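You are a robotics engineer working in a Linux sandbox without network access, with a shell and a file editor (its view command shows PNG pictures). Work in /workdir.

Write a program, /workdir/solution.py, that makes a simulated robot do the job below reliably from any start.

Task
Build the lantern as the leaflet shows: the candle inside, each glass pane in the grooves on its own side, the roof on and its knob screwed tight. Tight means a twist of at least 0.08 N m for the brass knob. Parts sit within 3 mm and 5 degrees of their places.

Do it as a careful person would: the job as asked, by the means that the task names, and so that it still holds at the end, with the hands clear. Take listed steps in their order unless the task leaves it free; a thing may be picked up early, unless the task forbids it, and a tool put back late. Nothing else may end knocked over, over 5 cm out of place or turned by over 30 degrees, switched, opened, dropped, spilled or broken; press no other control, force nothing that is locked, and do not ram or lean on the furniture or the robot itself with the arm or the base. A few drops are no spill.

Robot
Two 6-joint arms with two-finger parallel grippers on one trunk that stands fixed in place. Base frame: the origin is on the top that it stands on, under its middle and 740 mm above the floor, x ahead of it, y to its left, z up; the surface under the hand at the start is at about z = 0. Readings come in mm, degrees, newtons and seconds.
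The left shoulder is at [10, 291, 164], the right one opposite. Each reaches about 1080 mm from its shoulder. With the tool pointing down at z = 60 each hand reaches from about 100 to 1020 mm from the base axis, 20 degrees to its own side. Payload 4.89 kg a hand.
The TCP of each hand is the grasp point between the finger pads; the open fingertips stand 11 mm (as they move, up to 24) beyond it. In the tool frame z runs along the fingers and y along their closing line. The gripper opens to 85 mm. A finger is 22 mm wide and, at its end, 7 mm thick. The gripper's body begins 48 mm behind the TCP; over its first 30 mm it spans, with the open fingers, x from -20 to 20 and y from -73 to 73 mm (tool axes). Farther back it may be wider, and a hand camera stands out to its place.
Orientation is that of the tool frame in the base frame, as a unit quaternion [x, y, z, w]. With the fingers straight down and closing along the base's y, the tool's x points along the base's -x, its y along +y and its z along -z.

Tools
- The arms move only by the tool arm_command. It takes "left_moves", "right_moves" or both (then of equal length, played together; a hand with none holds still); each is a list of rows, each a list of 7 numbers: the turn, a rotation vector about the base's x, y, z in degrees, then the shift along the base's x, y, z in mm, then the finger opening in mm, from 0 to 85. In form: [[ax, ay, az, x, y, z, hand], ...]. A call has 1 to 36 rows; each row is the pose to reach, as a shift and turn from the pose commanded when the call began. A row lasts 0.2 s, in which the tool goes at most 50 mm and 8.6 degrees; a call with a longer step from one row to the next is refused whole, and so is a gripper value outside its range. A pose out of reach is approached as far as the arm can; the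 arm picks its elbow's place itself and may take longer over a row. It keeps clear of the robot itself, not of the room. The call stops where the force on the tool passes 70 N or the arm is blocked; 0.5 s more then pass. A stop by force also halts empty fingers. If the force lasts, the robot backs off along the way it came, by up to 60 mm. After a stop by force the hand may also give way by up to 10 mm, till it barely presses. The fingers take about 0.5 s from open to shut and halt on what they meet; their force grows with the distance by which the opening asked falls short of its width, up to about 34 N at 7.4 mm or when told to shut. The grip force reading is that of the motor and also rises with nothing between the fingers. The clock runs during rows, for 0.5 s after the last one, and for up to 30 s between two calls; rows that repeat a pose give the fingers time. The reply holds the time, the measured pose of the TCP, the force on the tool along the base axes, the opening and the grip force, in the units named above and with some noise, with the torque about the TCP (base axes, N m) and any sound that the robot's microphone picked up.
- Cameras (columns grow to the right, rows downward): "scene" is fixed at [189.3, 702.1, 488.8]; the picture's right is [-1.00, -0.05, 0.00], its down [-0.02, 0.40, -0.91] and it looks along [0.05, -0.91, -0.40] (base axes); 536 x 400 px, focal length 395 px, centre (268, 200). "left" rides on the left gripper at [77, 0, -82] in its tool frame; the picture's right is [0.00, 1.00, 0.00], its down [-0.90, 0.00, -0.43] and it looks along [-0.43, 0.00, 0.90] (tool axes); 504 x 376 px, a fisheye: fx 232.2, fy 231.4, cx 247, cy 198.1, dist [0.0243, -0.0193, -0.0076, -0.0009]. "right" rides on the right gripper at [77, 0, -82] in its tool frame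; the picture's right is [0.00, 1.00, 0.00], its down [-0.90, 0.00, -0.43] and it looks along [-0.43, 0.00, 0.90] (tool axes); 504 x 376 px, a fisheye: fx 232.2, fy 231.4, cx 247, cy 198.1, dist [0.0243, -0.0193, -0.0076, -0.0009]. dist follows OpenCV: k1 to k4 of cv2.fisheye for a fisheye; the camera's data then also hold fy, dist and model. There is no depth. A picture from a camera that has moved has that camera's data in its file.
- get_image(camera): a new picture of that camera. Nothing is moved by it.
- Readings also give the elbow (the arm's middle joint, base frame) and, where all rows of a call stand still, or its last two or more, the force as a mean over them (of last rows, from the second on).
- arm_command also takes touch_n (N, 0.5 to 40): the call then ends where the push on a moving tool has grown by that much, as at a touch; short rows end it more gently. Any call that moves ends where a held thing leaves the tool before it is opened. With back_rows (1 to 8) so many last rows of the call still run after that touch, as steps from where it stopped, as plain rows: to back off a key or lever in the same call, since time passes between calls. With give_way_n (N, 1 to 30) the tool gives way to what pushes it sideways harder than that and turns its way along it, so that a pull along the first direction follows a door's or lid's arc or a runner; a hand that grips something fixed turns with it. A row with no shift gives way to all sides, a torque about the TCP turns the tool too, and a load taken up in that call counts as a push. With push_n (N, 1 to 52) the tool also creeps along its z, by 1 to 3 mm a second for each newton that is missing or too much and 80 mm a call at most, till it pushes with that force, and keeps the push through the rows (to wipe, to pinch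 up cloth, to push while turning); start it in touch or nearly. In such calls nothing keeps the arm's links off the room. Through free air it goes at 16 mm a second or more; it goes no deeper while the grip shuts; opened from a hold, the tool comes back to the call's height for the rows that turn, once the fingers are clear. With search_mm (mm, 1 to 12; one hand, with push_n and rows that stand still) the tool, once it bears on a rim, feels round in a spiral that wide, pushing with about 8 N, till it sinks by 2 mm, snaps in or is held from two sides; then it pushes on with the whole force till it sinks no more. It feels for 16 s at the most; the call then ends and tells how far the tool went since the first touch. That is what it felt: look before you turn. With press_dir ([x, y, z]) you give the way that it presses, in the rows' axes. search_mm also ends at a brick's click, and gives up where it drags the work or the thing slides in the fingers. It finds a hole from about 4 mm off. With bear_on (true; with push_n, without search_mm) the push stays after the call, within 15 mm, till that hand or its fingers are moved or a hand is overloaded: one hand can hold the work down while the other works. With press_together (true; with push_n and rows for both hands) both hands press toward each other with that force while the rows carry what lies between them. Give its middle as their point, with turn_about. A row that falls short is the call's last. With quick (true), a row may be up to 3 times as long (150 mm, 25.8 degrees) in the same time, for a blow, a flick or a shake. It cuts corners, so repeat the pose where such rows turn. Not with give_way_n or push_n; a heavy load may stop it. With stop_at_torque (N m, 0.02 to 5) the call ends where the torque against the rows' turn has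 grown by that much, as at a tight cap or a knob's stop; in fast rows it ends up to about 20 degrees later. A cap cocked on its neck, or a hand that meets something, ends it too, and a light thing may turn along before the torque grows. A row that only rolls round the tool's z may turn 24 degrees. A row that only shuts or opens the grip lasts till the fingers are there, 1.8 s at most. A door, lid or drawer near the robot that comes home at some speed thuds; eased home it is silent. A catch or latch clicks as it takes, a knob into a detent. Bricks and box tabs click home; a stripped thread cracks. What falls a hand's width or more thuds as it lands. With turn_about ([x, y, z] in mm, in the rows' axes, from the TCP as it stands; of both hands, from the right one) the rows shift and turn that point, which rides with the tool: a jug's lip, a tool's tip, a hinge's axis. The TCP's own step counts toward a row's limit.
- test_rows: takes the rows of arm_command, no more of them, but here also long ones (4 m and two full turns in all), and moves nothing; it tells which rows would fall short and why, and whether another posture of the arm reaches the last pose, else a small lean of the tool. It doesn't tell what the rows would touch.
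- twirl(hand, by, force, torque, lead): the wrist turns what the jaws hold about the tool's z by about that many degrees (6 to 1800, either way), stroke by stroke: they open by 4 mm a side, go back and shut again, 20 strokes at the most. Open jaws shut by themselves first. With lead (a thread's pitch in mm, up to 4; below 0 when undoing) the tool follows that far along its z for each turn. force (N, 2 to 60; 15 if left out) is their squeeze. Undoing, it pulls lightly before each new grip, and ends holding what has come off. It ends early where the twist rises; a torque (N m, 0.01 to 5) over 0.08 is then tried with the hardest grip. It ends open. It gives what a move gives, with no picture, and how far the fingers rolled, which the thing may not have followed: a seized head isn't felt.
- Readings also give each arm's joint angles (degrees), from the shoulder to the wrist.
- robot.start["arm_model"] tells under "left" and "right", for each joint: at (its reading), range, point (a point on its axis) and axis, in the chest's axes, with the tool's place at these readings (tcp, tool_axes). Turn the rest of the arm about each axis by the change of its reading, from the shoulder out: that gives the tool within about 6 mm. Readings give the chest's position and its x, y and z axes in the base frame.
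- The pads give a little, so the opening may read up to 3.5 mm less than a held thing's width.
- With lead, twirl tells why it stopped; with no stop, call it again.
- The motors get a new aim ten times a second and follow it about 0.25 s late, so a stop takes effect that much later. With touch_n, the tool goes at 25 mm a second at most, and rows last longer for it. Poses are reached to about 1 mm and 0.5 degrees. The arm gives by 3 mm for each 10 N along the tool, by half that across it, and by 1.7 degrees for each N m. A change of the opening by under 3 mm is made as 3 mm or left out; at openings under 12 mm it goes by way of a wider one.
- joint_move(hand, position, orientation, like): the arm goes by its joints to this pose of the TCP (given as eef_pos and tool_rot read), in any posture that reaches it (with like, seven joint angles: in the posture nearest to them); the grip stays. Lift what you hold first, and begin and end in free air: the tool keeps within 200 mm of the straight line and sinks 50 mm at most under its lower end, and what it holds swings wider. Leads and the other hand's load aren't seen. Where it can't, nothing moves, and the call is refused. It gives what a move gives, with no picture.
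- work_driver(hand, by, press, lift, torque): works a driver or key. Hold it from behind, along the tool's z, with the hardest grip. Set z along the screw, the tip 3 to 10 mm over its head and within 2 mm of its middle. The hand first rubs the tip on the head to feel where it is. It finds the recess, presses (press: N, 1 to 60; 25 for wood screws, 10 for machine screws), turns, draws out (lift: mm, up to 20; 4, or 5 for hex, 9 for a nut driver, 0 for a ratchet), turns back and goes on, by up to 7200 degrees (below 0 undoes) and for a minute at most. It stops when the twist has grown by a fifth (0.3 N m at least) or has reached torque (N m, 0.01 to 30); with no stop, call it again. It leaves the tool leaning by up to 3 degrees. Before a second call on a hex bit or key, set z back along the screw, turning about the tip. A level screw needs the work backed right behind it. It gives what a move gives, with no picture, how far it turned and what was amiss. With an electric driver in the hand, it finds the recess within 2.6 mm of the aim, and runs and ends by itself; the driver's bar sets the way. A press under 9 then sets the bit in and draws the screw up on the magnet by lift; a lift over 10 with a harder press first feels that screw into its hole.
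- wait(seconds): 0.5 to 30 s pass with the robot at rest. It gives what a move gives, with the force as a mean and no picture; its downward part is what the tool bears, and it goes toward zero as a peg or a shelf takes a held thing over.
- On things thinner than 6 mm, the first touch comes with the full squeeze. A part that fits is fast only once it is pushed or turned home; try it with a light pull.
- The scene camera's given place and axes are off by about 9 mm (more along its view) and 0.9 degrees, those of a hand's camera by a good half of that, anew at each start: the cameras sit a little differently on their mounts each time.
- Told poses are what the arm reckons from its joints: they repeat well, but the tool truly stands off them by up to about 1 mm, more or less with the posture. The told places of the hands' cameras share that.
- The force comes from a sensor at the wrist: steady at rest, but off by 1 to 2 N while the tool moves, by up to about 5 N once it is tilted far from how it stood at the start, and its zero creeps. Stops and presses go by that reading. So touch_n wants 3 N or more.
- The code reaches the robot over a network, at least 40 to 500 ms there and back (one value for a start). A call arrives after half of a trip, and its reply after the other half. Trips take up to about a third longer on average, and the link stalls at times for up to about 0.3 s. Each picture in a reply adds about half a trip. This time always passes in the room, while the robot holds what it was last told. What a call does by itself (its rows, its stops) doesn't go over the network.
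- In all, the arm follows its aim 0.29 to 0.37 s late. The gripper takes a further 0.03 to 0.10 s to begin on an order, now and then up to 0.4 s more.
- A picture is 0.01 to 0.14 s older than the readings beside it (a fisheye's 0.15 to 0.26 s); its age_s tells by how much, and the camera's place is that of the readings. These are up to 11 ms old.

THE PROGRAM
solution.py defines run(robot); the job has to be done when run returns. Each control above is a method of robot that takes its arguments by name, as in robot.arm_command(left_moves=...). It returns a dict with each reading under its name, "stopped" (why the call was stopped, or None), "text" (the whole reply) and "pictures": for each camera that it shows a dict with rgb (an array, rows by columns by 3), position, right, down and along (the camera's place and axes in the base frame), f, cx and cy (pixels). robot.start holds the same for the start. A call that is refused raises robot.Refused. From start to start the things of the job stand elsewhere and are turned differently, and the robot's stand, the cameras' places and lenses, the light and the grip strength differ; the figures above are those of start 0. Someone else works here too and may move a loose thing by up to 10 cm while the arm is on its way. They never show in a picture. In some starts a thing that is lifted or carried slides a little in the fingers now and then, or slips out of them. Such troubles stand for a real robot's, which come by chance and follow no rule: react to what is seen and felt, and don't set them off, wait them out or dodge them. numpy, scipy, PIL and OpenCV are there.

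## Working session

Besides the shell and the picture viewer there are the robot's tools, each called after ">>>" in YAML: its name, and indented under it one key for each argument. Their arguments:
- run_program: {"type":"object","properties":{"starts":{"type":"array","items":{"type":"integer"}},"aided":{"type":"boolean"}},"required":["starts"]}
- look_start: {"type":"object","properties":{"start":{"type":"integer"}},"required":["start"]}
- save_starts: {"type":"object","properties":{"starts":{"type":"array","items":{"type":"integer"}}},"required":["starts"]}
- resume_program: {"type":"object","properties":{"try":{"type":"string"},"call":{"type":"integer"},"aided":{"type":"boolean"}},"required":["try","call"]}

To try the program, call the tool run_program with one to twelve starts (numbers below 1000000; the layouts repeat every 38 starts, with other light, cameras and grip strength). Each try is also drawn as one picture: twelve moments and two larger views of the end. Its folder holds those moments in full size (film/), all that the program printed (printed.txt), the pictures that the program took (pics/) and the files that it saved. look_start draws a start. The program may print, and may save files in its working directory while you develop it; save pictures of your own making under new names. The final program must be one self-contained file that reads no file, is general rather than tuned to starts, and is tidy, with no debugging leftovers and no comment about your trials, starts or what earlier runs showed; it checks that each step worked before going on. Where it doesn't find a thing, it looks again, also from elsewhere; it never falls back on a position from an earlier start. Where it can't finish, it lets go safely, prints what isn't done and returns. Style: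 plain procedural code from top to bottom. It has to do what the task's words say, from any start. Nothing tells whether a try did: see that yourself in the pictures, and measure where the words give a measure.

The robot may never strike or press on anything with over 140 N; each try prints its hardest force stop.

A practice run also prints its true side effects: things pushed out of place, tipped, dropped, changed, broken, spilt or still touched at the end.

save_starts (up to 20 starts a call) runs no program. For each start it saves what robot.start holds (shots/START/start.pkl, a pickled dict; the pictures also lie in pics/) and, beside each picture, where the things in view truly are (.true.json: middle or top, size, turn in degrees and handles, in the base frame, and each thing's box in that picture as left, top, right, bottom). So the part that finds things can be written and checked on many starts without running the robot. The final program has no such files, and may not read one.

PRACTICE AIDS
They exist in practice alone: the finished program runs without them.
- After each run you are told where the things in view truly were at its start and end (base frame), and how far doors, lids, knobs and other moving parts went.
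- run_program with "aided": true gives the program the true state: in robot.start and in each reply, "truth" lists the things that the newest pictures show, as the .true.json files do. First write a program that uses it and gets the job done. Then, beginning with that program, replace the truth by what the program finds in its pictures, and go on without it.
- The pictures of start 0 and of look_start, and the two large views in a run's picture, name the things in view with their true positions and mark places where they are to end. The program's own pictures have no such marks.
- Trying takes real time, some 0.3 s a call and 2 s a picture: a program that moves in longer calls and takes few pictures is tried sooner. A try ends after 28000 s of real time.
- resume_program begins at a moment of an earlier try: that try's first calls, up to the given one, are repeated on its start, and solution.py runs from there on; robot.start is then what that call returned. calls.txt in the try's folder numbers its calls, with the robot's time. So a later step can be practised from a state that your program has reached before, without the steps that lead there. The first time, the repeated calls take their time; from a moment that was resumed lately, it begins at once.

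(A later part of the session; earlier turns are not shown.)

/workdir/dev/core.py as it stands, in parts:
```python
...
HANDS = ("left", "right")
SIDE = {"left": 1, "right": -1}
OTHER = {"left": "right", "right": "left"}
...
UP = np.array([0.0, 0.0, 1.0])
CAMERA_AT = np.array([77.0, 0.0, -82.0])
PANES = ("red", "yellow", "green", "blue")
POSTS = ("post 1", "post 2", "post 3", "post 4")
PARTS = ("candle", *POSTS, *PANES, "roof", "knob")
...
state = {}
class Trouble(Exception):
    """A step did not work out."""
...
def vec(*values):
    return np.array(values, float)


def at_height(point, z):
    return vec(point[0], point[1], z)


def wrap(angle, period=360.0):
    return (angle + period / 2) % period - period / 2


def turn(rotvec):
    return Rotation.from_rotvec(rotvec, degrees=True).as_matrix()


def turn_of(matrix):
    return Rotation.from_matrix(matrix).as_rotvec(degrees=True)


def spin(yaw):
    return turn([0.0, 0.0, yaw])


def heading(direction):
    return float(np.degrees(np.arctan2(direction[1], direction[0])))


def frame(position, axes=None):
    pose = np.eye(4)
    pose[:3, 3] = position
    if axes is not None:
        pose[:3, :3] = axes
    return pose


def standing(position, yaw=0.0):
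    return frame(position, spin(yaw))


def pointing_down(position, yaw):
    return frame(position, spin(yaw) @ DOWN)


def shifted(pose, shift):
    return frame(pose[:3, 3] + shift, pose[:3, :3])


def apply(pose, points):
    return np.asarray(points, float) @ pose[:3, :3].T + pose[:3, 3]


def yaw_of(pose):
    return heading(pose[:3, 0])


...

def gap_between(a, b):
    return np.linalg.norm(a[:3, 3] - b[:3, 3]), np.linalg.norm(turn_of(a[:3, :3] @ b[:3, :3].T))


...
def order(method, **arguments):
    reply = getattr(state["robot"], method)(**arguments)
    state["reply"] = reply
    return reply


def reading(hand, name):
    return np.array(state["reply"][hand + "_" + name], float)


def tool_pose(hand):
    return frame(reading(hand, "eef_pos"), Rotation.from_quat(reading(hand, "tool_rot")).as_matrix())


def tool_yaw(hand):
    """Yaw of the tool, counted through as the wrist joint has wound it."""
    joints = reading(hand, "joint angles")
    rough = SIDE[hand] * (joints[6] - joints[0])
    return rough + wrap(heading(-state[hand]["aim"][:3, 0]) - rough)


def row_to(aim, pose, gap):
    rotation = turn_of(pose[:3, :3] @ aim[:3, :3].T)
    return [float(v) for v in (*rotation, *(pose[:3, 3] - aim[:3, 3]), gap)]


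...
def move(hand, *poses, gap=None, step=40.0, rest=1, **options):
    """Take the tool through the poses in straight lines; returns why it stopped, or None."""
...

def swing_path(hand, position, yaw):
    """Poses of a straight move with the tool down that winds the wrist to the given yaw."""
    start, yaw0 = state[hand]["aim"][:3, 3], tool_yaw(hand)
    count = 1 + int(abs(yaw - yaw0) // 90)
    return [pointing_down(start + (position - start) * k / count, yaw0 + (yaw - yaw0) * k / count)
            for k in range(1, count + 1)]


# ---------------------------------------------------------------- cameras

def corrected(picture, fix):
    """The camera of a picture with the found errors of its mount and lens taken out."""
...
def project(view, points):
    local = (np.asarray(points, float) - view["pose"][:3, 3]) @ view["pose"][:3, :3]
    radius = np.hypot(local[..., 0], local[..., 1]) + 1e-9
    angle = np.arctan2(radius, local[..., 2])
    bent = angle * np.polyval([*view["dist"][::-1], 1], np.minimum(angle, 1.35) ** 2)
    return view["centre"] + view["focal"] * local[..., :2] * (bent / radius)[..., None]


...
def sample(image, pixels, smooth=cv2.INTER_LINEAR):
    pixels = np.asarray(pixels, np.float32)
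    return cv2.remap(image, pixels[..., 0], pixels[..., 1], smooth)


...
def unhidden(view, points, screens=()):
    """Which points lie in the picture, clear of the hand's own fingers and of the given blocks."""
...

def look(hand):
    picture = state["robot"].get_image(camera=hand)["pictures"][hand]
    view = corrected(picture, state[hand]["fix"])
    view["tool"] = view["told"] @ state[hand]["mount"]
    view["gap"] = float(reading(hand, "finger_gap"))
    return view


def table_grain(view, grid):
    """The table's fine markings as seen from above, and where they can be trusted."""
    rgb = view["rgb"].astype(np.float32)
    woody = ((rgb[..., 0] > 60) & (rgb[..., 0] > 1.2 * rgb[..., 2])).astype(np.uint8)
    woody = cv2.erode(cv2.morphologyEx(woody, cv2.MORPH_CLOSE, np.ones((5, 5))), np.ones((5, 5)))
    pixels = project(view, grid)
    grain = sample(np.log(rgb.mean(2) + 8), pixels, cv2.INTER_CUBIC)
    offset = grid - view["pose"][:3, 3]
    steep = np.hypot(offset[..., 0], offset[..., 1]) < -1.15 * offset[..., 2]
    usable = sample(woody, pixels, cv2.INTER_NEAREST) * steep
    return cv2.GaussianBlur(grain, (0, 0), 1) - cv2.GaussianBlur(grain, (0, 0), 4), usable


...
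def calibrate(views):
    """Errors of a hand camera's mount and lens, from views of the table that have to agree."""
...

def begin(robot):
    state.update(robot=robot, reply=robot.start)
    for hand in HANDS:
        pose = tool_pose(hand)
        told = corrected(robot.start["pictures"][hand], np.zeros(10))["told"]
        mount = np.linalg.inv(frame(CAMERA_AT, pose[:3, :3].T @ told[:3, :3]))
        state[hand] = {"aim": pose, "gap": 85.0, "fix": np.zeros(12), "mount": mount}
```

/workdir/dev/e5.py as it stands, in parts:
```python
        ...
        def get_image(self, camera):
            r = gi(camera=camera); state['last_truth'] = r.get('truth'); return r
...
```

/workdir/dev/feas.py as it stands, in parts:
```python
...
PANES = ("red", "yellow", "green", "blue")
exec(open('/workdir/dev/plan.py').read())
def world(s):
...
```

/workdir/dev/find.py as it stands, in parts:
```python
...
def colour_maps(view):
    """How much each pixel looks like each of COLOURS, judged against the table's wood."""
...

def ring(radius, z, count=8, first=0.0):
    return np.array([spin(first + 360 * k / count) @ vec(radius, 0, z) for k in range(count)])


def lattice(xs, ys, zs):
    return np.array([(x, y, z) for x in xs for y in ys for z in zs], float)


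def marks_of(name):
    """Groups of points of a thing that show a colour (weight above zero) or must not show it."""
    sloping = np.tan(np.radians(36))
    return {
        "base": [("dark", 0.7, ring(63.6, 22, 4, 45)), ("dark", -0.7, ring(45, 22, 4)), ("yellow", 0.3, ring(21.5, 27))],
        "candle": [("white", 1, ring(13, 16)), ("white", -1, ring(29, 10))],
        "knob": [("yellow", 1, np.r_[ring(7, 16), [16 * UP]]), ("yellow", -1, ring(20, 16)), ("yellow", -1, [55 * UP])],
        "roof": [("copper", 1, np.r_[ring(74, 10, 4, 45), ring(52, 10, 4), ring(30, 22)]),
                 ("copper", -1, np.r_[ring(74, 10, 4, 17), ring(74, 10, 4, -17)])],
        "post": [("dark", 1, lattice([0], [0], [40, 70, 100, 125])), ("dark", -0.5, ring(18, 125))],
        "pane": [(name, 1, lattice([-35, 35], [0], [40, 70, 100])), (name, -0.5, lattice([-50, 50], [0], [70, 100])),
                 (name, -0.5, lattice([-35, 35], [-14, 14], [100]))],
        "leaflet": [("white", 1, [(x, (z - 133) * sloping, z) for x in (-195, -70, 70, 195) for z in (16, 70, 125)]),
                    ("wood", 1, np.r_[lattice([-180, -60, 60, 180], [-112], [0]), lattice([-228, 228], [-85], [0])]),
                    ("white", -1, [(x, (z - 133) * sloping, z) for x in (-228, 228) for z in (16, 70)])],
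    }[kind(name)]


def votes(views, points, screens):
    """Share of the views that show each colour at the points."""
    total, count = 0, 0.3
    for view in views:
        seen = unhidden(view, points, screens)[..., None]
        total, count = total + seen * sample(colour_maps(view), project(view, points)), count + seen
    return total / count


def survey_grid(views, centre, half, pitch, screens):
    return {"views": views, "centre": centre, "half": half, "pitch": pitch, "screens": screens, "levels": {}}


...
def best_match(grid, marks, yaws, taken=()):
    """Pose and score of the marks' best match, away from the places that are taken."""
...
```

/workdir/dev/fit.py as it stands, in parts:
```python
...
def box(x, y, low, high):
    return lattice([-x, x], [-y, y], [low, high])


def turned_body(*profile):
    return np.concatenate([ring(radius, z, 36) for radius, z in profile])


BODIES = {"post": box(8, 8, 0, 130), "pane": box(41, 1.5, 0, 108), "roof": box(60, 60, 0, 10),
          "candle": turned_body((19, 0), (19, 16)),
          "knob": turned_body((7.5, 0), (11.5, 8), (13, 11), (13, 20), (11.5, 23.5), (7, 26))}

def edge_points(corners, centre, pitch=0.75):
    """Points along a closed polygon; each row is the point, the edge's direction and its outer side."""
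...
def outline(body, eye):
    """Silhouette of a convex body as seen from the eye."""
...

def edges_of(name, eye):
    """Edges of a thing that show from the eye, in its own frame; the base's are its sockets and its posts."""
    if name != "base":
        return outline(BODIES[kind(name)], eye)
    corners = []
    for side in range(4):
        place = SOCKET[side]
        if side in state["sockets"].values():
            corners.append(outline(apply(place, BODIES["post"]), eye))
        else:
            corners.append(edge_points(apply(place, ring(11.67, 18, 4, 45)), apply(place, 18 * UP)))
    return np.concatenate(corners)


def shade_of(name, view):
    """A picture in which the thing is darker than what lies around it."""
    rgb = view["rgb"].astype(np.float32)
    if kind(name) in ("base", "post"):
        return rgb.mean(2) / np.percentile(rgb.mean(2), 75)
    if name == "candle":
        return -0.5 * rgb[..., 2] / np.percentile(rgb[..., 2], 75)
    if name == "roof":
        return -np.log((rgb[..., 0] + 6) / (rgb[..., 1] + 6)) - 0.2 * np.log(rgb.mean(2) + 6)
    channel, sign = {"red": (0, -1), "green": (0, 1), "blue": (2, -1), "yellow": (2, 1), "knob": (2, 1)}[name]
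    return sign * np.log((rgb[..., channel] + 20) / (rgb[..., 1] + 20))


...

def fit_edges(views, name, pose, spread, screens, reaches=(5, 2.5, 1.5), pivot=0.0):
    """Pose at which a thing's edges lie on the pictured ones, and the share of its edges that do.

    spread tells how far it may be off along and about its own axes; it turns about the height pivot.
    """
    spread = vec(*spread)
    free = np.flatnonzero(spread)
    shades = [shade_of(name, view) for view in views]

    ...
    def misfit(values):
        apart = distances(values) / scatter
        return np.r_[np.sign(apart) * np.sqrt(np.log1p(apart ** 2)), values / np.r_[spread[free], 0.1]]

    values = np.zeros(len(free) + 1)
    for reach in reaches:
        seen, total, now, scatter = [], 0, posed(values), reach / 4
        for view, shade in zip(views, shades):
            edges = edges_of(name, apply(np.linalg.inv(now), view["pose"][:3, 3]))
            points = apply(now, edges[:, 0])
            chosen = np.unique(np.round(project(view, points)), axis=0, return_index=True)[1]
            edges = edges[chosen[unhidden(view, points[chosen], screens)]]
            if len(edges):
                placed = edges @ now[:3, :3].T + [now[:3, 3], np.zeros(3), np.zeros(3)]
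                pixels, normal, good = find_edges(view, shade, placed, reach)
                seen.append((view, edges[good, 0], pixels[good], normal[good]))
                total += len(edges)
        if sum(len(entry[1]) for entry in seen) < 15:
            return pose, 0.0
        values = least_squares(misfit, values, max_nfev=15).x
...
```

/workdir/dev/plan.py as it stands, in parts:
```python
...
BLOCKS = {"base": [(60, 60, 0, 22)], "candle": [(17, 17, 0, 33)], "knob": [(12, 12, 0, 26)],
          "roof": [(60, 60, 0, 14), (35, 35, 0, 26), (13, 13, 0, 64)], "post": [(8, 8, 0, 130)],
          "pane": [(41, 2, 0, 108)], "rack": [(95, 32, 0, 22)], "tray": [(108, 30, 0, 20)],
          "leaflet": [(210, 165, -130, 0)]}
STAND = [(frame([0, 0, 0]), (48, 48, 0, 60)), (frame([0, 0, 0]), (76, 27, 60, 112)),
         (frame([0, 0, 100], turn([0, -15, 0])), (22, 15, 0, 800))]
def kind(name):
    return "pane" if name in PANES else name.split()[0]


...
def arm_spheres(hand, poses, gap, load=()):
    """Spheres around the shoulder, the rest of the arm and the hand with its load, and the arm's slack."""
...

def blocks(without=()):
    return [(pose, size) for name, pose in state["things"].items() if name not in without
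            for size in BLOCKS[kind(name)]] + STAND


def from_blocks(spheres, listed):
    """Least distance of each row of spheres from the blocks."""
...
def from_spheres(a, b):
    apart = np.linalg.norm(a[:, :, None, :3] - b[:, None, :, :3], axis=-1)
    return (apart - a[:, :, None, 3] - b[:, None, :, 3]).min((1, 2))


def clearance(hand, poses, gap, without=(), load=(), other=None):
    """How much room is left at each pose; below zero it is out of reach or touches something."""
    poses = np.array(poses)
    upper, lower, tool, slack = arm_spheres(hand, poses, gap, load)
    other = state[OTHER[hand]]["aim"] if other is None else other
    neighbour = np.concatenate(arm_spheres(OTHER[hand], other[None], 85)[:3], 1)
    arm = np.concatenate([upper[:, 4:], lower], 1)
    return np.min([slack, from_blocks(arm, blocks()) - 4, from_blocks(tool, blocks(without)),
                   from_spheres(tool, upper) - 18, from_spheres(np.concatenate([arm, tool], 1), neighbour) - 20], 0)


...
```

```bash
cd /workdir && python - <<'E'
s=open('dev/core.py').read()
# swing_path / tool_yaw are replaced by the route planner
a=s.index('def tool_yaw'); b=s.index('def row_to'); s=s[:a]+s[b:]
a=s.index('def swing_path'); b=s.index('# ---------------------------------------------------------------- cameras')
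s=s[:a]+'''def go(hand, *poses, **options):
    reason = move(hand, *poses, **options)
    if reason:
        raise Trouble(f"the {hand} arm stopped: {reason}")


'''+s[b:]
a=s.index('def look(hand)'); b=s.index('def table_grain')
s=s[:a]+'''def look(hand):
    order("wait", seconds=0.5)
    picture = state["robot"].get_image(camera=hand)["pictures"][hand]
    view = corrected(picture, state[hand]["fix"])
    view["tool"] = view["told"] @ state[hand]["mount"]
    view["gap"] = float(reading(hand, "finger_gap"))
    held = state[hand]["held"]
    view["load"] = {held["name"]: view["tool"] @ np.linalg.inv(held["grip"])} if held else {}
    return view


'''+s[b:]
a=s.index('def begin(robot)'); s=s[:a].rstrip()+'\n'
s=s.replace('''def apply(pose, points):''','''def raised(pose, z):
    """The pose, lifted to the height z if it is below it."""
    return shifted(pose, UP * max(0.0, z - pose[2, 3]))


def apply(pose, points):''')
s=s.replace('''def yaw_of(pose):''','''def ring(radius, z, count=8, first=0.0):
    angles = np.radians(first + 360 * np.arange(count) / count)
    return np.stack([radius * np.cos(angles), radius * np.sin(angles), np.full(count, float(z))], 1)


def lattice(xs, ys, zs):
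    return np.array([(x, y, z) for x in xs for y in ys for z in zs], float)


def yaw_of(pose):''')
open('dev/core.py','w').write(s)

s=open('dev/plan.py').read()
s=s.replace('''"pane": [(41, 2, 0, 108)], "rack": [(95, 32, 0, 22)], "tray": [(108, 30, 0, 20)],''','''"pane": [(41, 2, 0, 108)], "rack": [(32, 32, 0, 22)], "tray": [(57, 30, 0, 20)],''')
s=s.replace('''def blocks(without=()):
    return [(pose, size) for name, pose in state["things"].items() if name not in without
            for size in BLOCKS[kind(name)]] + STAND
''','''def blocks(things, without=()):
    return [(pose, size) for name, pose in things.items() if name not in without for size in BLOCKS[kind(name)]]
''')
a=s.index('def clearance')
s=s[:a]+'''def clearance(hand, poses, gap, without=(), load=()):
    """How much room is left at each pose; below zero it is out of reach or touches something."""
    upper, lower, tool, slack = arm_spheres(hand, np.array(poses), gap, load)
    neighbour = np.concatenate(arm_spheres(OTHER[hand], state[OTHER[hand]]["rest"][None], 85)[:3], 1)
    arm = np.concatenate([upper[:, 4:], lower], 1)
    return np.min([slack, from_blocks(arm, blocks(state["things"]) + STAND) - 4,
                   from_blocks(tool, blocks(state["things"], without) + STAND),
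                   from_spheres(tool, upper) - 18, from_spheres(np.concatenate([arm, tool], 1), neighbour) - 20], 0)


def corners_of(listed):
    return np.concatenate([apply(pose, lattice([-x, x], [-y, y], [low, high])) for pose, (x, y, low, high) in listed])


def load_spheres(name, grip):
    corners = corners_of(blocks({name: np.linalg.inv(grip)}))
    return np.c_[corners, np.full(len(corners), 5.0)]


def travel_height(pose, load=()):
    """Height of the tool at which the fingers and their load pass over all the parts."""
    hang = max([26.0] + [-(pose[:3, :3] @ sphere[:3])[2] for sphere in load])
    return corners_of(blocks(state["things"], ["leaflet"]) + STAND[:2])[:, 2].max() + 28 + hang


def swing(start, goal, vias, extra):
    """Poses along straight legs, the tool turning about the vertical the short way plus extra degrees."""
    angle = wrap(heading(goal[:3, 1]) - heading(start[:3, 1])) + extra
    rest = turn_of(spin(-angle) @ goal[:3, :3] @ start[:3, :3].T)
    corners = np.array([start[:3, 3], *vias, goal[:3, 3]])
    marks = np.r_[0, np.cumsum(np.linalg.norm(np.diff(corners, axis=0), axis=1) + 1e-6)]
    count = 1 + int(max(marks[-1] / 38, (abs(angle) + np.linalg.norm(rest)) / 7.5))
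    return [frame([np.interp(t * marks[-1], marks, corners[:, k]) for k in range(3)],
                  spin(angle * t) @ turn(rest * t) @ start[:3, :3]) for t in np.linspace(0, 1, count + 1)]


def travel(hand, goal, gap=None):
    """Go up, over everything and down to the goal by the route that leaves most room."""
    arm = state[hand]
    load = load_spheres(arm["held"]["name"], arm["held"]["grip"]) if arm["held"] else ()
    level = max(travel_height(arm["aim"], load), travel_height(goal, load))
    routes = []
    for height in (level, level + 70, level + 150):
        for vias in ([], [(320, 0)], [(280, 120 * SIDE[hand])], [(330, -150 * SIDE[hand])], [(430, 150 * SIDE[hand])]):
            for extra in (0, 360, -360):
                path = swing(raised(arm["aim"], height), raised(goal, height), [at_height(v, height) for v in vias], extra)
                room = clearance(hand, path, max(arm["gap"], gap or 0), load=load)
                ends = min(room[0], room[-1], 15)
                routes.append((min(room.min(), 15) - 0.05 * len(path) - 0.01 * (height - level), room.min(), path))
        if max(route[1] for route in routes) > 8:
            break
    _, room, path = max(routes, key=lambda route: route[0])
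    if room < -6:
        raise Trouble(f"no free way for the {hand} arm")
    go(hand, path[0], rest=0)
    go(hand, *path[1:], goal, gap=gap)


def parked(hand):
    return pointing_down([190, 170 * SIDE[hand], 640], 0)


def make_way_for(hand):
    other = OTHER[hand]
    if gap_between(state[other]["aim"], parked(other))[0] > 10:
        travel(other, parked(other))
'''
s=s.replace('''                ends = min(room[0], room[-1], 15)\n''','').replace('''state[OTHER[hand]]["rest"][None]''','''parked(OTHER[hand])[None]''')
open('dev/plan.py','w').write(s)

s=open('dev/find.py').read()
a=s.index('def ring('); b=s.index('def marks_of'); s=s[:a]+s[b:]
s=s.replace('''"candle": [("white", 1, ring(13, 16)), ("white", -1, ring(29, 10))],''','''"candle": [("white", 1, ring(13, 16)), ("white", -2, ring(31, 10))],''')
s=s.replace('''    total, count = 0, 0.3
    for view in views:
        seen = unhidden(view, points, screens)[..., None]
        total, count = total + seen * sample(colour_maps(view), project(view, points)), count + seen
''','''    total, count = 0, 0.3
    for view in views:
        nearness = 400 / np.maximum(np.linalg.norm(points - view["pose"][:3, 3], axis=-1), 300)
        weight = (unhidden(view, points, screens + blocks(view["load"])) * nearness ** 2)[..., None]
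        total, count = total + weight * sample(colour_maps(view), project(view, points)), count + weight
''')
open('dev/find.py','w').write(s)

s=open('dev/fit.py').read()
s=s.replace('box(60, 60, 0, 10)','box(60, 60, 0, 13)').replace('turned_body((7.5, 0), (11.5, 8), (13, 11), (13, 20), (11.5, 23.5), (7, 26))','turned_body((7.5, 0), (11, 9.5), (12.8, 13), (12.8, 18), (11.8, 22), (9.5, 25), (6, 26))')
a=s.index('def edges_of'); b=s.index('def shade_of')
s=s[:a]+'''def free_sockets():
    return [socket for socket in SOCKETS if not any(np.allclose(socket, place) for place in state["built"].values())]


def edges_of(name, eye):
    """Edges of a thing that show from the eye, in its own frame; the lantern's are those of its upper parts."""
    if name != "base":
        return outline(BODIES[kind(name)], eye)
    tops = ["roof"] if "roof" in state["built"] else [post for post in POSTS if post in state["built"]]
    return np.concatenate([outline(apply(state["built"][top], BODIES[kind(top)]), eye) for top in tops] +
                          [edge_points(apply(socket, ring(11.67, 18, 4, 45)), apply(socket, 18 * UP))
                           for socket in free_sockets()])


def lantern_at(pose):
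    return {"base": pose, **{name: pose @ place for name, place in state["built"].items()}}


def screens_for(name, pose, view):
    """Blocks that may hide a thing which stands at the pose."""
    if name == "base":
        return blocks({**state["things"], **view["load"], **lantern_at(pose)})
    return blocks({**state["things"], **view["load"]}, [name])


'''+s[b:]
s=s.replace('''    rgb = view["rgb"].astype(np.float32)
    if kind(name) in ("base", "post"):
        return rgb.mean(2) / np.percentile(rgb.mean(2), 75)
    if name == "candle":
        return -0.5 * rgb[..., 2] / np.percentile(rgb[..., 2], 75)
    if name == "roof":
        return -np.log((rgb[..., 0] + 6) / (rgb[..., 1] + 6)) - 0.2 * np.log(rgb.mean(2) + 6)
''','''    rgb = view["rgb"].astype(np.float32)
    if name == "roof" or name == "base" and "roof" in state["built"]:
        return -np.log((rgb[..., 0] + 6) / (rgb[..., 1] + 6)) - 0.2 * np.log(rgb.mean(2) + 6)
    if kind(name) in ("base", "post"):
        return rgb.mean(2) / np.percentile(rgb.mean(2), 75)
    if name == "candle":
        return -0.5 * rgb[..., 2] / np.percentile(rgb[..., 2], 75)
''')
s=s.replace('def fit_edges(views, name, pose, spread, screens, reaches','def fit_edges(views, name, pose, spread, reaches')
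s=s.replace('unhidden(view, points[chosen], screens)]]','unhidden(view, points[chosen], screens_for(name, now, view))]]')
s=s.replace('''        return np.r_[np.sign(apart) * np.sqrt(np.log1p(apart ** 2)), values / np.r_[spread[free], 0.1]]''','''        return np.r_[np.sign(apart) * np.sqrt(np.log1p(apart ** 2) * 20 / len(apart)), values / np.r_[spread[free], 0.3]]''')
s+='''

def groove_evidence(views, pose):
    """For each side of a post, how strongly the pictures show a groove there."""
    evidence = np.zeros(4)
    for view in views:
        light = np.log(view["rgb"].astype(np.float32).mean(2) + 6)
        for side in range(4):
            face = pose @ standing([0, 0, 0], 90 * side)
            eye = apply(np.linalg.inv(face), view["pose"][:3, 3])
            lines = [lattice([5, 6, 7], [0], [130])]
            if eye[0] > 40:
                lines.append(lattice([8], [0], np.arange(80, 128, 4)))
            for line in lines:
                points = apply(face, line + lattice([0], [0, -5, 5], [0])[:, None])
                seen = unhidden(view, points[0], blocks(state["things"]))
                middle, left, right = sample(light, project(view, points))
                if seen.any():
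                    evidence[side] += np.minimum(np.abs(middle - left), np.abs(middle - right))[seen].mean()
    return evidence


def turn_to_grooves(views, pose):
    """A post's pose, turned so that its two grooves face along its own x and y."""
    evidence = groove_evidence(views, pose)
    lead = evidence - np.roll(evidence, 2)
    sureness = np.minimum(lead, np.roll(lead, -1))
    if sureness.max() < 0.05:
        raise Trouble("cannot tell where a post's grooves are")
    return pose @ standing([0, 0, 0], 90 * np.argmax(sureness))
'''
open('dev/fit.py','w').write(s)
E
cat > dev/survey.py <<'E'

# ---------------------------------------------------------------- surveying the table

YAWS = {"base": range(0, 90, 4), "roof": range(0, 90, 5), "pane": range(0, 180, 5), "leaflet": range(-140, -39, 3)}
LEAST_SCORE = {"base": 0.5, "roof": 0.55, "pane": 0.25, "post": 0.5, "candle": 0.45, "knob": 0.3, "leaflet": 1.3}
STANDS_AT = {"post": 6, "pane": 6}
HOLDER = {"post": "rack", "pane": "tray"}
OVERVIEWS = [(200, 0, 330), (330, 280, 310), (460, 250, 350), (330, 60, 350), (440, -150, 350), (280, -200, 330)]


def spread_of(name, shift):
    """How far a standing thing may be off: in place, in lean and in yaw."""
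    return shift, shift, 0, 2.0 * (kind(name) == "pane"), 0, 0 if name in ("candle", "knob") else shift


def refine(name, pose, views):
    """Fit a roughly placed thing to the views that are nearest to it."""
    centre = apply(pose, UP * BLOCKS[kind(name)][-1][3])[None]
    views = [view for view in views if unhidden(view, centre, screens_for(name, pose, view))[0] or name == "base"]
    views = sorted(views, key=lambda view: np.linalg.norm(view["pose"][:3, 3] - centre))[:5]
    turns = (0, 22, 45, 67) if kind(name) == "post" else (0,)
    return max((fit_edges(views, name, pose @ standing([0, 0, 0], yaw), spread_of(name, 10), (7, 4, 2, 1.5))
                for yaw in turns), key=lambda fit: fit[1])


def record(name, pose):
    things = state["things"]
    things.update(lantern_at(pose) if name == "base" else {name: pose})
    if kind(name) in HOLDER and name not in state["built"]:
        things[f"{HOLDER[kind(name)]} of {name}"] = standing(at_height(pose[:3, 3], 0), yaw_of(pose))


def lantern_marks():
    marks = marks_of("base") if "roof" not in state["built"] else []
    for name, place in state["built"].items():
        if kind(name) in ("post", "roof"):
            marks += [(colour, weight, apply(place, points)) for colour, weight, points in marks_of(name)]
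    total = sum(max(0, weight) for _, weight, _ in marks)
    return [(colour, weight / total, points) for colour, weight, points in marks]


def find_all(views):
    """Find the lantern, the leaflet and all loose parts anew in the views."""
    things, middle = state["things"], vec(340, -20, 0)
    earlier = things.get("base")
    held = [state[hand]["held"]["name"] for hand in HANDS if state[hand]["held"]]
    loose = [name for name in ("roof", *PANES, *POSTS, "candle", "knob") if name not in state["built"] and name not in held]
    for name in ("base", "leaflet", *state["built"], *loose):
        things.pop(name, None)
    pose, score = best_match(survey_grid(views, middle, vec(440, 640), 7, []), marks_of("leaflet"), YAWS["leaflet"])
    if score > LEAST_SCORE["leaflet"]:
        things["leaflet"] = pose @ frame(133 * UP, turn([54, 0, 0]))
    grid = survey_grid(views, middle, vec(360, 620), 4, blocks(things, [n for n in things if n != "leaflet"]))
    yaws = YAWS["base"] if earlier is None else yaw_of(earlier) + np.arange(-44, 45, 4)
    pose, score = best_match(grid, lantern_marks(), yaws)
    if score < LEAST_SCORE["base"] * (0.7 if state["built"] else 1):
        if earlier is not None:
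            record("base", earlier)
        raise Trouble("the base is not to be seen")
    record("base", refine("base", pose, views)[0])
    taken = [(things["base"][:3, 3], 75)]
    for name in loose:
        if name == "candle" or name == "knob" and "candle" not in loose:
            grid = survey_grid(views, middle, vec(360, 620), 4, blocks(things))
        pose, score = best_match(grid, marks_of(name), YAWS.get(kind(name), [0]), taken)
        if score > LEAST_SCORE[kind(name)]:
            record(name, refine(name, shifted(pose, UP * STANDS_AT.get(kind(name), 0)), views)[0])
            taken.append((things[name][:3, 3], 28))


def overview(hand):
    """Pictures of the whole table from above."""
    views = []
    for x, y, z in OVERVIEWS:
        pose = pointing_down([x, y * SIDE[hand], z], 0)
        if clearance(hand, [pose], state[hand]["gap"])[0] > 0:
            travel(hand, pose)
            views.append(look(hand))
    return views


def calibrate_camera(hand):
    side, views = SIDE[hand], []
    for y, z, yaw in ((100, 340, 0), (100, 260, 110), (100, 200, 0), (100, 200, -110), (0, 200, 0)):
        go(hand, pointing_down([300 + 30 * (z > 300), y * side, z], yaw * side))
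        views.append(look(hand))
    fix, matches = calibrate(views)
    if matches < 100:
        raise Trouble(f"the {hand} camera's pictures of the table do not agree")
    state[hand]["fix"] = fix
    return [{**view, **corrected(view["picture"], fix)} for view in views]


def first_survey():
    for hand in HANDS:
        go(hand, raised(state[hand]["aim"], 330))
    go("right", pointing_down([330, -250, 400], 0), parked("right"))
    views = calibrate_camera("left")
    go("left", pointing_down([280, 120, 380], 0), parked("left"))
    views += calibrate_camera("right")
    find_all(views + overview("right"))
E
cat > dev/job.py <<'E'

# ---------------------------------------------------------------- choosing how to move a part

GRIP_HEIGHT = {"candle": 30.5, "post": 118, "pane": 102, "roof": 58, "knob": 32}
GRIP_EVERY = {"candle": 15, "post": 90, "pane": 180, "roof": 90, "knob": 15}
WIDTH = {"candle": 37, "post": 16, "pane": 3, "roof": 28, "knob": 25.5}
OPENING = {"candle": 58, "post": 36, "pane": 24, "roof": 50, "knob": 45}
DEPTH = {"candle": 7, "post": 18, "pane": 112, "roof": 9, "knob": 5}
PLAY = {"candle": 1.2, "post": 1.0, "pane": 0.6, "roof": 1.0, "knob": 1.0}


def grips_of(name):
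    """Poses of the tool, in the part's frame, at which it can hold the part; each with its lean."""
    return [(abs(lean), pointing_down([0, 0, GRIP_HEIGHT[kind(name)] - 12], yaw) @
             frame([0, 0, 0], turn([0, lean, 0])) @ frame(-12 * UP))
            for lean in (0, -15, 15, -28) for yaw in range(0, 360, GRIP_EVERY[kind(name)])]


def places_of(name, first_side=None):
    """Poses in the base's frame at which the part is where it belongs."""
    if kind(name) == "post":
        return free_sockets()
    if kind(name) == "pane":
        side = 90 * (PANES.index(name) + (state["first side"] if first_side is None else first_side))
        return [standing(spin(side) @ vec(0, -45, 22), side + flip) for flip in (0, 180)]
    height = {"candle": 22, "roof": 125, "knob": 184}[name]
    return [standing(height * UP, yaw) for yaw in range(0, 360, 90 if name == "roof" else 60)]


def column_room(hand, poses, name, load=()):
    """Room for the hand on its way straight down to each of the poses."""
    columns = [shifted(pose, UP * t * max(0, travel_height(pose, load) - pose[2, 3]))
               for pose in poses for t in (0, 0.25, 0.55, 1)]
    return clearance(hand, columns, OPENING[kind(name)], [name]).reshape(-1, 4).min(1)


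def turn_cost(a, b):
    return 0.008 * abs(wrap(heading(a[:3, 1]) - heading(b[:3, 1])))


def best_place(hand, name, grip, places):
    """Merit of the best of the places for a part that is held with this grip, and that place."""
    poses = [state["things"]["base"] @ place @ grip for place in places]
    room = column_room(hand, poses, name, load_spheres(name, grip))
    merits = [min(r, 12) - turn_cost(pose, pointing_down([0, 0, 0], 0)) for r, pose in zip(room, poses)]
    return max(merits), places[int(np.argmax(merits))]


def best_grip(name, places):
    """Merit of the best way to take the part to one of the places, with the hand and the grip for it."""
    best = (-np.inf, None, None)
    for hand in HANDS:
        grips = grips_of(name)
        poses = [state["things"][name] @ grip for _, grip in grips]
        merits = [min(room, 12) - 0.25 * lean - turn_cost(pose, state[hand]["aim"]) - (state[hand]["aim"][2, 3] > 600) * 2
                  - 4 * sum(gap_between(pose, failed)[1] < 20 for failed in state["failed grips"])
                  for room, (lean, _), pose in zip(column_room(hand, poses, name), grips, poses)]
        for k in np.argsort(merits)[::-1]:
            if merits[k] > best[0]:
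                shortage = min(0, best_place(hand, name, grips[k][1], places)[0] - 10)
                best = max(best, (merits[k] + shortage, hand, grips[k][1]), key=lambda way: way[0])
    return best


def roomiest(hand, poses):
    """The first of the poses that leaves the hand enough room, or else the one that leaves most."""
    held = state[hand]["held"]
    load = load_spheres(held["name"], held["grip"]) if held else ()
    poses = [raised(pose, travel_height(pose, load)) for pose in poses]
    return poses[int(np.argmax(np.minimum(clearance(hand, poses, state[hand]["gap"], load=load), 10)))]


def level_shift(pose, x, y):
    """The tool's pose shifted along the level directions of its own x and y."""
    across = pose[:3, 1] * [1, 1, 0]
    return shifted(pose, x * np.cross(UP, across) + y * across)


# ---------------------------------------------------------------- taking a part

def locate(name, views, shift, least=0.45):
    """Correct the pose of a thing that stands about where it was last seen."""
    pose, share = fit_edges(views, name, state["things"][name], spread_of(name, shift))
    if share < least:
        raise Trouble(f"the {name} is not where it was")
    record(name, pose)
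    return pose


def check_hold(hand):
    held = state[hand]["held"]
    if abs(reading(hand, "finger_gap") - WIDTH[kind(held["name"])]) > 2:
        raise Trouble(f"the {held['name']} is not between the fingers")


def look_at_load(hand):
    """Take a picture and correct from it how the part sits in the fingers."""
    check_hold(hand)
    held, view = state[hand]["held"], look(hand)
    name = held["name"]
    pivot, yaw = GRIP_HEIGHT[kind(name)] - 8, float(name not in ("candle", "knob"))
    pose, share = fit_edges([view], name, view["load"][name], (0.4, 0.4, 0.3, 0.3, 0.3, 0.5 * yaw), (2.5, 1.5), pivot)
    slid, better = fit_edges([view], name, view["load"][name], (3, 3, 4, 3, 3, 2 * yaw), (12, 6, 3, 1.5), pivot)
    if better > share + 0.12:
        pose = slid
    held["grip"] = np.linalg.inv(pose) @ view["tool"]
    view["load"][name] = pose
    return view


def take(name):
    """Look at the part from two sides, grip it and lift it; returns the hand that holds it."""
    things = state["things"]
    if name not in things:
        raise Trouble(f"the {name} is not to be seen")
    if name == PANES[0]:
        state["first side"] = max(range(4), key=lambda side: min(
            best_grip(pane, places_of(pane, side))[0] for pane in PANES if pane in things))
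    merit, hand, grip = best_grip(name, places_of(name))
    if merit < -14:
        raise Trouble(f"no arm can get at the {name}")
    make_way_for(hand)
    state["hand"] = hand
    goal = things[name] @ grip
    travel(hand, roomiest(hand, [level_shift(goal, x, y) for x in (-30, 0, 30) for y in (65, -65)]), gap=OPENING[kind(name)])
    views = [look(hand)]
    goal = locate(name, views, 5) @ grip
    travel(hand, shifted(goal, 52 * UP))
    views.append(look(hand))
    pose = locate(name, views, 3)
    upright = standing(pose[:3, 3], yaw_of(pose))
    goal = shifted(upright @ grip, apply(pose, grip[:3, 3]) - apply(upright, grip[:3, 3]))
    if kind(name) == "post":
        pose = turn_to_grooves(views, pose)
        upright = standing(pose[:3, 3], yaw_of(pose))
    settle(hand, shifted(goal, 45 * UP), np.zeros(3), 0.7)
    state["failed grips"].append(goal)
    go(hand, shifted(state[hand]["aim"], -45 * UP), step=5, touch_n=6)
    go(hand, gap=0, rest=2)
    tool = tool_pose(hand)
    things.pop(name)
    state[hand]["held"] = {"name": name, "grip": centred(tool, pose, name), "from": state[hand]["aim"]}
    look_at_load(hand)
    go(hand, shifted(state[hand]["aim"], 24 * UP), step=4, rest=0)
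    check_hold(hand)
    state["failed grips"].clear()
    return hand


def centred(tool, pose, name):
    """The grip on a part that stood at the pose, once the pads have centred and straightened it."""
    grip = np.linalg.inv(pose) @ tool
    across = grip[:3, 1] * [1, 1, 0]
    if kind(name) in ("post", "pane"):
        across = np.round(across)
    across /= np.linalg.norm(across)
    axes = turn(np.degrees(np.cross(grip[:3, 1], across))) @ grip[:3, :3]
    return frame(grip[:3, 3] - across * (grip[:3, 3] @ across), axes)


# ---------------------------------------------------------------- putting a part in

def settle(hand, goal, point, tolerance):
    """Bring a point that rides with the tool over its goal, trying out the arm's small steps."""
    aim, lags, tried = goal, [], []
    for _ in range(6):
        go(hand, aim)
        reached = apply(tool_pose(hand), point)
        error = np.linalg.norm((reached - apply(goal, point))[:2])
        if error < tolerance:
            return
        tried.append((error, aim))
        lags.append((reached - apply(aim, point)) * [1, 1, 0])
        aim = shifted(goal, -np.mean(lags, 0))
    go(hand, min(tried, key=lambda entry: entry[0])[1])


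def seat_for(name, place, views):
    """Where the part has to go: a pane between its two posts as they stand, any other part by the base."""
    seat = state["things"]["base"] @ place
    if kind(name) != "pane":
        return seat
    tops = []
    for post in sorted(POSTS, key=lambda post: np.linalg.norm(state["things"][post][:3, 3] - seat[:3, 3]))[:2]:
        pose, _ = fit_edges(views, post, state["things"][post], (0.3, 0.3, 0, 0.25, 0.25, 1), (2, 1.5))
        tops.append(apply(pose, 130 * UP))
    yaw = yaw_of(seat) + wrap(heading(tops[1] - tops[0]) - yaw_of(seat), 180)
    return standing(at_height(np.mean(tops, 0), seat[2, 3]), yaw)


def sink(hand, name, seat):
    """Lower the part till it touches; returns how far above its seat it is then."""
    held, depth = state[hand]["held"], DEPTH[kind(name)]
    start = state[hand]["aim"]
    drop = start[2, 3] - (seat @ held["grip"])[2, 3]
    heights = [h for h in np.arange(drop - 1, -5, -1.0) if h > depth - 5 or h < 7]
    move(hand, *[shifted(start, UP * (h - drop)) for h in heights], step=5, rest=0, touch_n=3.5)
    check_hold(hand)
    return (tool_pose(hand) @ np.linalg.inv(held["grip"]))[2, 3] - seat[2, 3]


def put(hand):
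    """Carry the held part to the lantern, feel it into its place and let go."""
    things, held = state["things"], state[hand]["held"]
    name = held["name"]
    depth, play = DEPTH[kind(name)], PLAY[kind(name)]
    merit, place = best_place(hand, name, held["grip"], places_of(name))
    goal = things["base"] @ place @ held["grip"]
    centre = frame(at_height(things["base"][:3, 3], goal[2, 3]), goal[:3, :3])
    back = -150 if name == "roof" else -60
    travel(hand, roomiest(hand, [level_shift(centre, x, y) for x, y in ((back, 0), (back, 60), (back, -60), (0, back), (0, -back), (0, 0))]))
    views = [look_at_load(hand)]
    locate("base", views, 4)
    travel(hand, shifted(things["base"] @ place @ held["grip"], UP * (depth + 12)))
    for attempt, (x, y) in enumerate([(0, 0), *ring(play, 0, 6, 90)[:, :2], (0, 0), *ring(1.8 * play, 0, 8, 90)[:, :2]]):
        if attempt % 7 == 0:
            views = views[:1] + [look_at_load(hand)]
            locate("base", views, 1.5, 0.3)
            seat = seat_for(name, place, views)
        goal = level_shift(shifted(seat @ held["grip"], UP * (depth + 4)), x, y)
        settle(hand, goal, np.linalg.inv(held["grip"])[:3, 3], 0.3)
        above = sink(hand, name, seat)
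        if above < 2.5:
            break
        go(hand, raised(state[hand]["aim"], goal[2, 3]), step=8, rest=0)
    else:
        raise Trouble(f"the {name} does not go in")
    go(hand, shifted(state[hand]["aim"], 0.6 * UP), gap=OPENING[kind(name)] - 4, rest=2)
    state[hand]["held"] = None
    state["built"][name] = place
    record("base", things["base"])
    go(hand, shifted(state[hand]["aim"], 52 * UP), step=15)
    view = look(hand)
    pose, share = fit_edges([view], name, things[name], spread_of(name, 2), (3, 1.5))


def tighten(hand):
    """Screw the knob down till the wrist feels it go tight."""
    things = state["things"]
    for _ in range(8):
        knob = things["knob"]
        poses = [pointing_down(knob[:3, 3] + UP * GRIP_HEIGHT["knob"], yaw) for yaw in range(0, 360, 30)]
        room = np.minimum(column_room(hand, poses, "knob"), 60)
        goal = poses[int(np.argmax(room + np.roll(room, 2) + np.roll(room, -2)))]
        travel(hand, shifted(goal, 45 * UP), gap=OPENING["knob"])
        view = look(hand)
        locate("base", [view], 4)
        goal = frame(things["knob"][:3, 3] + UP * GRIP_HEIGHT["knob"], goal[:3, :3])
        settle(hand, shifted(goal, 30 * UP), np.zeros(3), 0.4)
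        go(hand, shifted(state[hand]["aim"], -31 * UP), step=5, touch_n=6)
        reply = order("twirl", hand=hand, by=900, force=15, torque=0.12, lead=1.0)
        state[hand].update(aim=tool_pose(hand), gap=OPENING["knob"])
        state["built"]["knob"] = shifted(state["built"]["knob"], -UP * abs(reply["fingers rolled"]) / 360)
        record("base", things["base"])
        go(hand, shifted(state[hand]["aim"], 45 * UP), step=15)
        if "torque asked for" in (reply["stopped"] or ""):
            return
    raise Trouble("the knob does not go tight")


def begin(robot):
    state.update({"robot": robot, "reply": robot.start, "things": {}, "built": {}, "failed grips": [], "hand": "right"})
    for hand in HANDS:
        pose = tool_pose(hand)
        told = corrected(robot.start["pictures"][hand], np.zeros(10))["told"]
        state[hand] = {"aim": pose, "gap": 85.0, "fix": np.zeros(12), "held": None,
                       "mount": np.linalg.inv(frame(CAMERA_AT, pose[:3, :3].T @ told[:3, :3])),
                       "shoulder": vec(*robot.start["arm_model"][hand]["point"][0]) + robot.start["chest position"]}


def run(robot):
    begin(robot)
    first_survey()
    for name in PARTS:
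        put(take(name))
    tighten(state["hand"])
    travel(state["hand"], parked(state["hand"]))
E
python - <<'E'
s=open('/workdir/dev/core.py').read()
s=s.replace('''def gap_between(a, b):''','''SOCKETS = [standing(spin(yaw) @ vec(-45, -45, 4), yaw) for yaw in (0, 90, 180, 270)]


def gap_between(a, b):''')
open('/workdir/dev/core.py','w').write(s)
E
cat > dev/dbg.py <<'E'

# ---- dev instrumentation (not part of the final program)
import pickle, time, traceback, copy
np.set_printoptions(suppress=True, linewidth=250, precision=2)
LOG = open('log.txt', 'a'); DBG = {'n': 0, 'calls': 0, 'truth': {}, 'quiet': 0}
def log(*a):
    print(f"[{DBG['calls']}]", *a, file=LOG); LOG.flush()
def ps(p):
    return f"{np.round(p[:3,3],2)} y{yaw_of(p):.2f} l{np.round(np.degrees(p[:2,2]),2)}"
def brief(h):
    r = state['reply']
    return f"{h[0]} t{r['time_s']} p{r[h+'_eef_pos']} F{r[h+'_wrist_force']} T{r[h+'_ft_torque']} gap {r[h+'_finger_gap']}"
def snapshot():
    return copy.deepcopy({k: v for k, v in state.items() if k not in ('robot', 'reply', 'last_fit')})
def hook(name, before=None, after=None):
    inner = globals()[name]
    def outer(*a, **k):
        if before: before(*a, **k)
        r = inner(*a, **k)
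        if after: after(r, *a, **k)
        return r
    globals()[name] = outer
class Counted:
    def __init__(self, robot): self.robot = robot; self.Refused = robot.Refused; self.start = robot.start
    def __getattr__(self, k):
        def call(**a):
            DBG['calls'] += 1
            r = getattr(self.robot, k)(**a)
            if k == 'get_image': DBG['truth'] = r.get('truth')
            if r.get('stopped') and 'touch_n' not in a or r.get('stopped') and 'touch' not in r['stopped']: log('STOP', k, r['stopped'])
            extra = {x: y for x, y in r.items() if not x.startswith(('left', 'right', 'chest', 'time', 'truth', 'pictures', 'text', 'stopped'))}
            if extra: log('EXTRA', k, extra)
            return r
        return call
def after_look(v, hand):
    DBG['n'] += 1; v['id'] = DBG['n']; v['hand'] = hand; v['truth'] = DBG['truth']
    pickle.dump({**v, 'state': snapshot()}, open(f"v{DBG['n']:03d}.pkl", 'wb'))
hook('look', after=after_look)
TN = {'base': 'lantern base', 'candle': 'battery candle', 'knob': 'brass knob', 'roof': 'copper roof', 'post': 'grooved post', 'pane': 'glass pane'}
def versus(name, pose, views):
    T = [t for v in views for t in (v.get('truth') or []) if t['name'] == TN.get(kind(name))]
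    if not T: return ''
    c = apply(pose, UP * {'base': 15, 'candle': 17, 'knob': 13, 'roof': 32, 'post': 65, 'pane': 54}[kind(name)])
    t = min(T[::-1], key=lambda t: np.linalg.norm(c - t['centre']))
    return f"| err {np.round(c - t['centre'], 1)} yaw {wrap(yaw_of(pose) - t['yaw'], 90) if name not in ('candle', 'knob') else 0:.1f} tilt {t['tilt']}"
def after_fit(r, views, name, pose, spread, *a, **k):
    if not DBG['quiet']:
        d = np.linalg.inv(pose) @ r[0]
        log(f"  fit {name} v{[v.get('id') for v in views]} s{spread[0]} q{r[1]:.2f} d{np.round(d[:3,3],2)} r{np.round(turn_of(d[:3,:3]),2)} {ps(r[0])}", versus(name, r[0], views))
hook('fit_edges', after=after_fit)
def quiet(*a, **k): DBG['quiet'] += 1
def after_refine(r, name, pose, views):
    DBG['quiet'] -= 1; log(f"  found {name} score {DBG['score']:.2f} moved {gap_between(pose, r[0])[0]:.1f} q{r[1]:.2f} {ps(r[0])}", versus(name, r[0], views))
hook('refine', quiet, after_refine)
hook('best_match', after=lambda r, *a, **k: DBG.update(score=r[1]))
hook('calibrate', after=lambda r, v: log('cal', *r))
hook('find_all', before=lambda views: log('FIND', [v.get('id') for v in views]), after=lambda r, v: log('missing', [n for n in (*PARTS, 'leaflet') if n not in state['things']]))
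def before_take(name):
    log('TAKE', name, f"cpu {time.process_time():.0f}"); pickle.dump(snapshot(), open(f"state{DBG['calls']}.pkl", 'wb'))
hook('take', before_take)
hook('put', lambda h: log('PUT', h, 'grip', ps(state[h]['held']['grip'])))
hook('groove_evidence', after=lambda r, *a: log('  grooves', r))
def before_sink(h, name, seat):
    part = tool_pose(h) @ np.linalg.inv(state[h]['held']['grip']); d = np.linalg.inv(seat) @ part
    DBG['peck'] = f"off {np.round(d[:3,3],2)} rot {np.round(turn_of(d[:3,:3]),2)}"
hook('sink', before_sink, lambda r, h, name, seat: log(f"  peck {name} {DBG['peck']} -> above {r:.1f}", brief(h)))
_run = run
def run(robot):
    try: _run(Counted(robot)); log('END ok', state['reply']['time_s'], f"cpu {time.process_time():.0f}")
    except Exception: log('END crash', traceback.format_exc())
E
cat > dev/build.sh <<'E'
#!/bin/bash
cd /workdir/dev
cat core.py plan.py find.py fit.py survey.py job.py "$@" > ../solution.py
python -c "import ast;ast.parse(open('/workdir/solution.py').read())" && wc -l ../solution.py
E
chmod +x dev/build.sh; dev/build.sh dbg.py; python -m pyflakes solution.py 2>&1 | head
```

```text
1155 ../solution.py
python3.13: No module named pyflakes
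```

>>> run_program:
  starts: [10,50]
  aided: true

```text
start 10: the program ran to its end; ended at 117 s after 62 calls; force stops 0; side effects: none; picture: runs/017_start10/film.png
truly, at the start (base frame, mm): lantern base middle [262.0, 1.0, 15.0], turned -101.0 degrees; grooved post middle [350.0, -159.0, 71.0], turned 110.0 degrees; grooved post middle [367.0, -204.0, 71.0], turned -160.0 degrees; grooved post middle [383.0, -249.0, 71.0], turned 110.0 degrees; grooved post middle [400.0, -294.0, 71.0], turned -160.0 degrees; battery candle middle [380.0, 26.0, 17.0], turned 0.0 degrees; glass pane middle [188.0, 261.0, 60.0], turned -110.0 degrees; glass pane middle [386.0, 303.0, 60.0], turned -95.0 degrees; glass pane middle [227.0, 368.0, 60.0], turned -110.0 degrees; glass pane middle [378.0, 189.0, 60.0], turned -95.0 degrees; copper roof middle [232.0, -245.0, 32.0], turned 93.0 degrees; brass knob middle [403.0, -45.0, 13.0], turned 6.0 degrees; lantern leaflet middle [578.0, 129.0, 133.0], turned -94.0 degrees; post holder middle [375.0, -227.0, 11.0], turned -70.0 degrees; pane holder middle [382.0, 246.0, 10.0], turned -95.0 degrees; pane holder middle [206.0, 315.0, 10.0], turned -110.0 degrees
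truly, at the end (base frame, mm): lantern base middle [262.0, 1.0, 15.0], turned -101.0 degrees; grooved post middle [350.0, -159.0, 71.0], turned 110.0 degrees; grooved post middle [367.0, -204.0, 71.0], turned -160.0 degrees; grooved post middle [383.0, -249.0, 71.0], turned 110.0 degrees; grooved post middle [400.0, -294.0, 71.0], turned -160.0 degrees; battery candle middle [332.0, 98.0, 17.0], turned 8.0 degrees; glass pane middle [188.0, 261.0, 60.0], turned -110.0 degrees; glass pane middle [386.0, 303.0, 60.0], turned -95.0 degrees; glass pane middle [227.0, 368.0, 60.0], turned -110.0 degrees; glass pane middle [378.0, 189.0, 60.0], turned -95.0 degrees; copper roof middle [232.0, -245.0, 32.0], turned 93.0 degrees; brass knob middle [403.0, -45.0, 13.0], turned 6.0 degrees; lantern leaflet middle [578.0, 129.0, 133.0], turned -94.0 degrees; pane holder middle [382.0, 246.0, 10.0], turned -95.0 degrees; post holder middle [375.0, -227.0, 11.0], turned -70.0 degrees; pane holder middle [206.0, 315.0, 10.0], turned -110.0 degrees

start 50: the program ran to its end; ended at 330 s after 203 calls; force stops 0; side effects: none; picture: runs/017_start50/film.png
truly, at the start (base frame, mm): lantern base middle [187.0, -64.0, 15.0], turned -82.0 degrees; grooved post middle [438.0, -78.0, 71.0], turned 76.0 degrees; grooved post middle [427.0, -124.0, 71.0], turned 166.0 degrees; grooved post middle [416.0, -171.0, 71.0], turned 76.0 degrees; grooved post middle [404.0, -218.0, 71.0], turned 166.0 degrees; battery candle middle [114.0, -190.0, 17.0], turned -109.0 degrees; glass pane middle [234.0, 167.0, 60.0], turned -65.0 degrees; glass pane middle [389.0, 178.0, 60.0], turned -73.0 degrees; glass pane middle [185.0, 270.0, 60.0], turned -65.0 degrees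; glass pane middle [425.0, 70.0, 60.0], turned -73.0 degrees; copper roof middle [272.0, -326.0, 32.0], turned 102.0 degrees; lantern leaflet middle [637.0, 47.0, 133.0], turned -101.0 degrees; post holder middle [421.0, -148.0, 11.0], turned -104.0 degrees; pane holder middle [407.0, 124.0, 10.0], turned -73.0 degrees
truly, at the end (base frame, mm): lantern base middle [186.0, -65.0, 15.0], turned -82.0 degrees; grooved post middle [305.0, -61.0, 65.0], turned 152.0 degrees; grooved post middle [148.0, -115.0, 69.0], turned 8.0 degrees; grooved post middle [415.0, -171.0, 71.0], turned 77.0 degrees; grooved post middle [237.0, -103.0, 69.0], turned 98.0 degrees; battery candle middle [186.0, -65.0, 39.0], turned -101.0 degrees; glass pane middle [234.0, 167.0, 60.0], turned -65.0 degrees; glass pane middle [389.0, 178.0, 60.0], turned -73.0 degrees; glass pane middle [185.0, 270.0, 60.0], turned -65.0 degrees; glass pane middle [425.0, 70.0, 60.0], turned -73.0 degrees; copper roof middle [272.0, -326.0, 32.0], turned 102.0 degrees; brass knob middle [85.0, -128.0, 13.0], turned -151.0 degrees; post holder middle [421.0, -148.0, 11.0], turned -103.0 degrees; pane holder middle [407.0, 124.0, 10.0], turned -73.0 degrees; pane holder middle [208.0, 218.0, 10.0], turned -65.0 degrees; lantern leaflet middle [637.0, 47.0, 133.0], turned -101.0 degrees
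```

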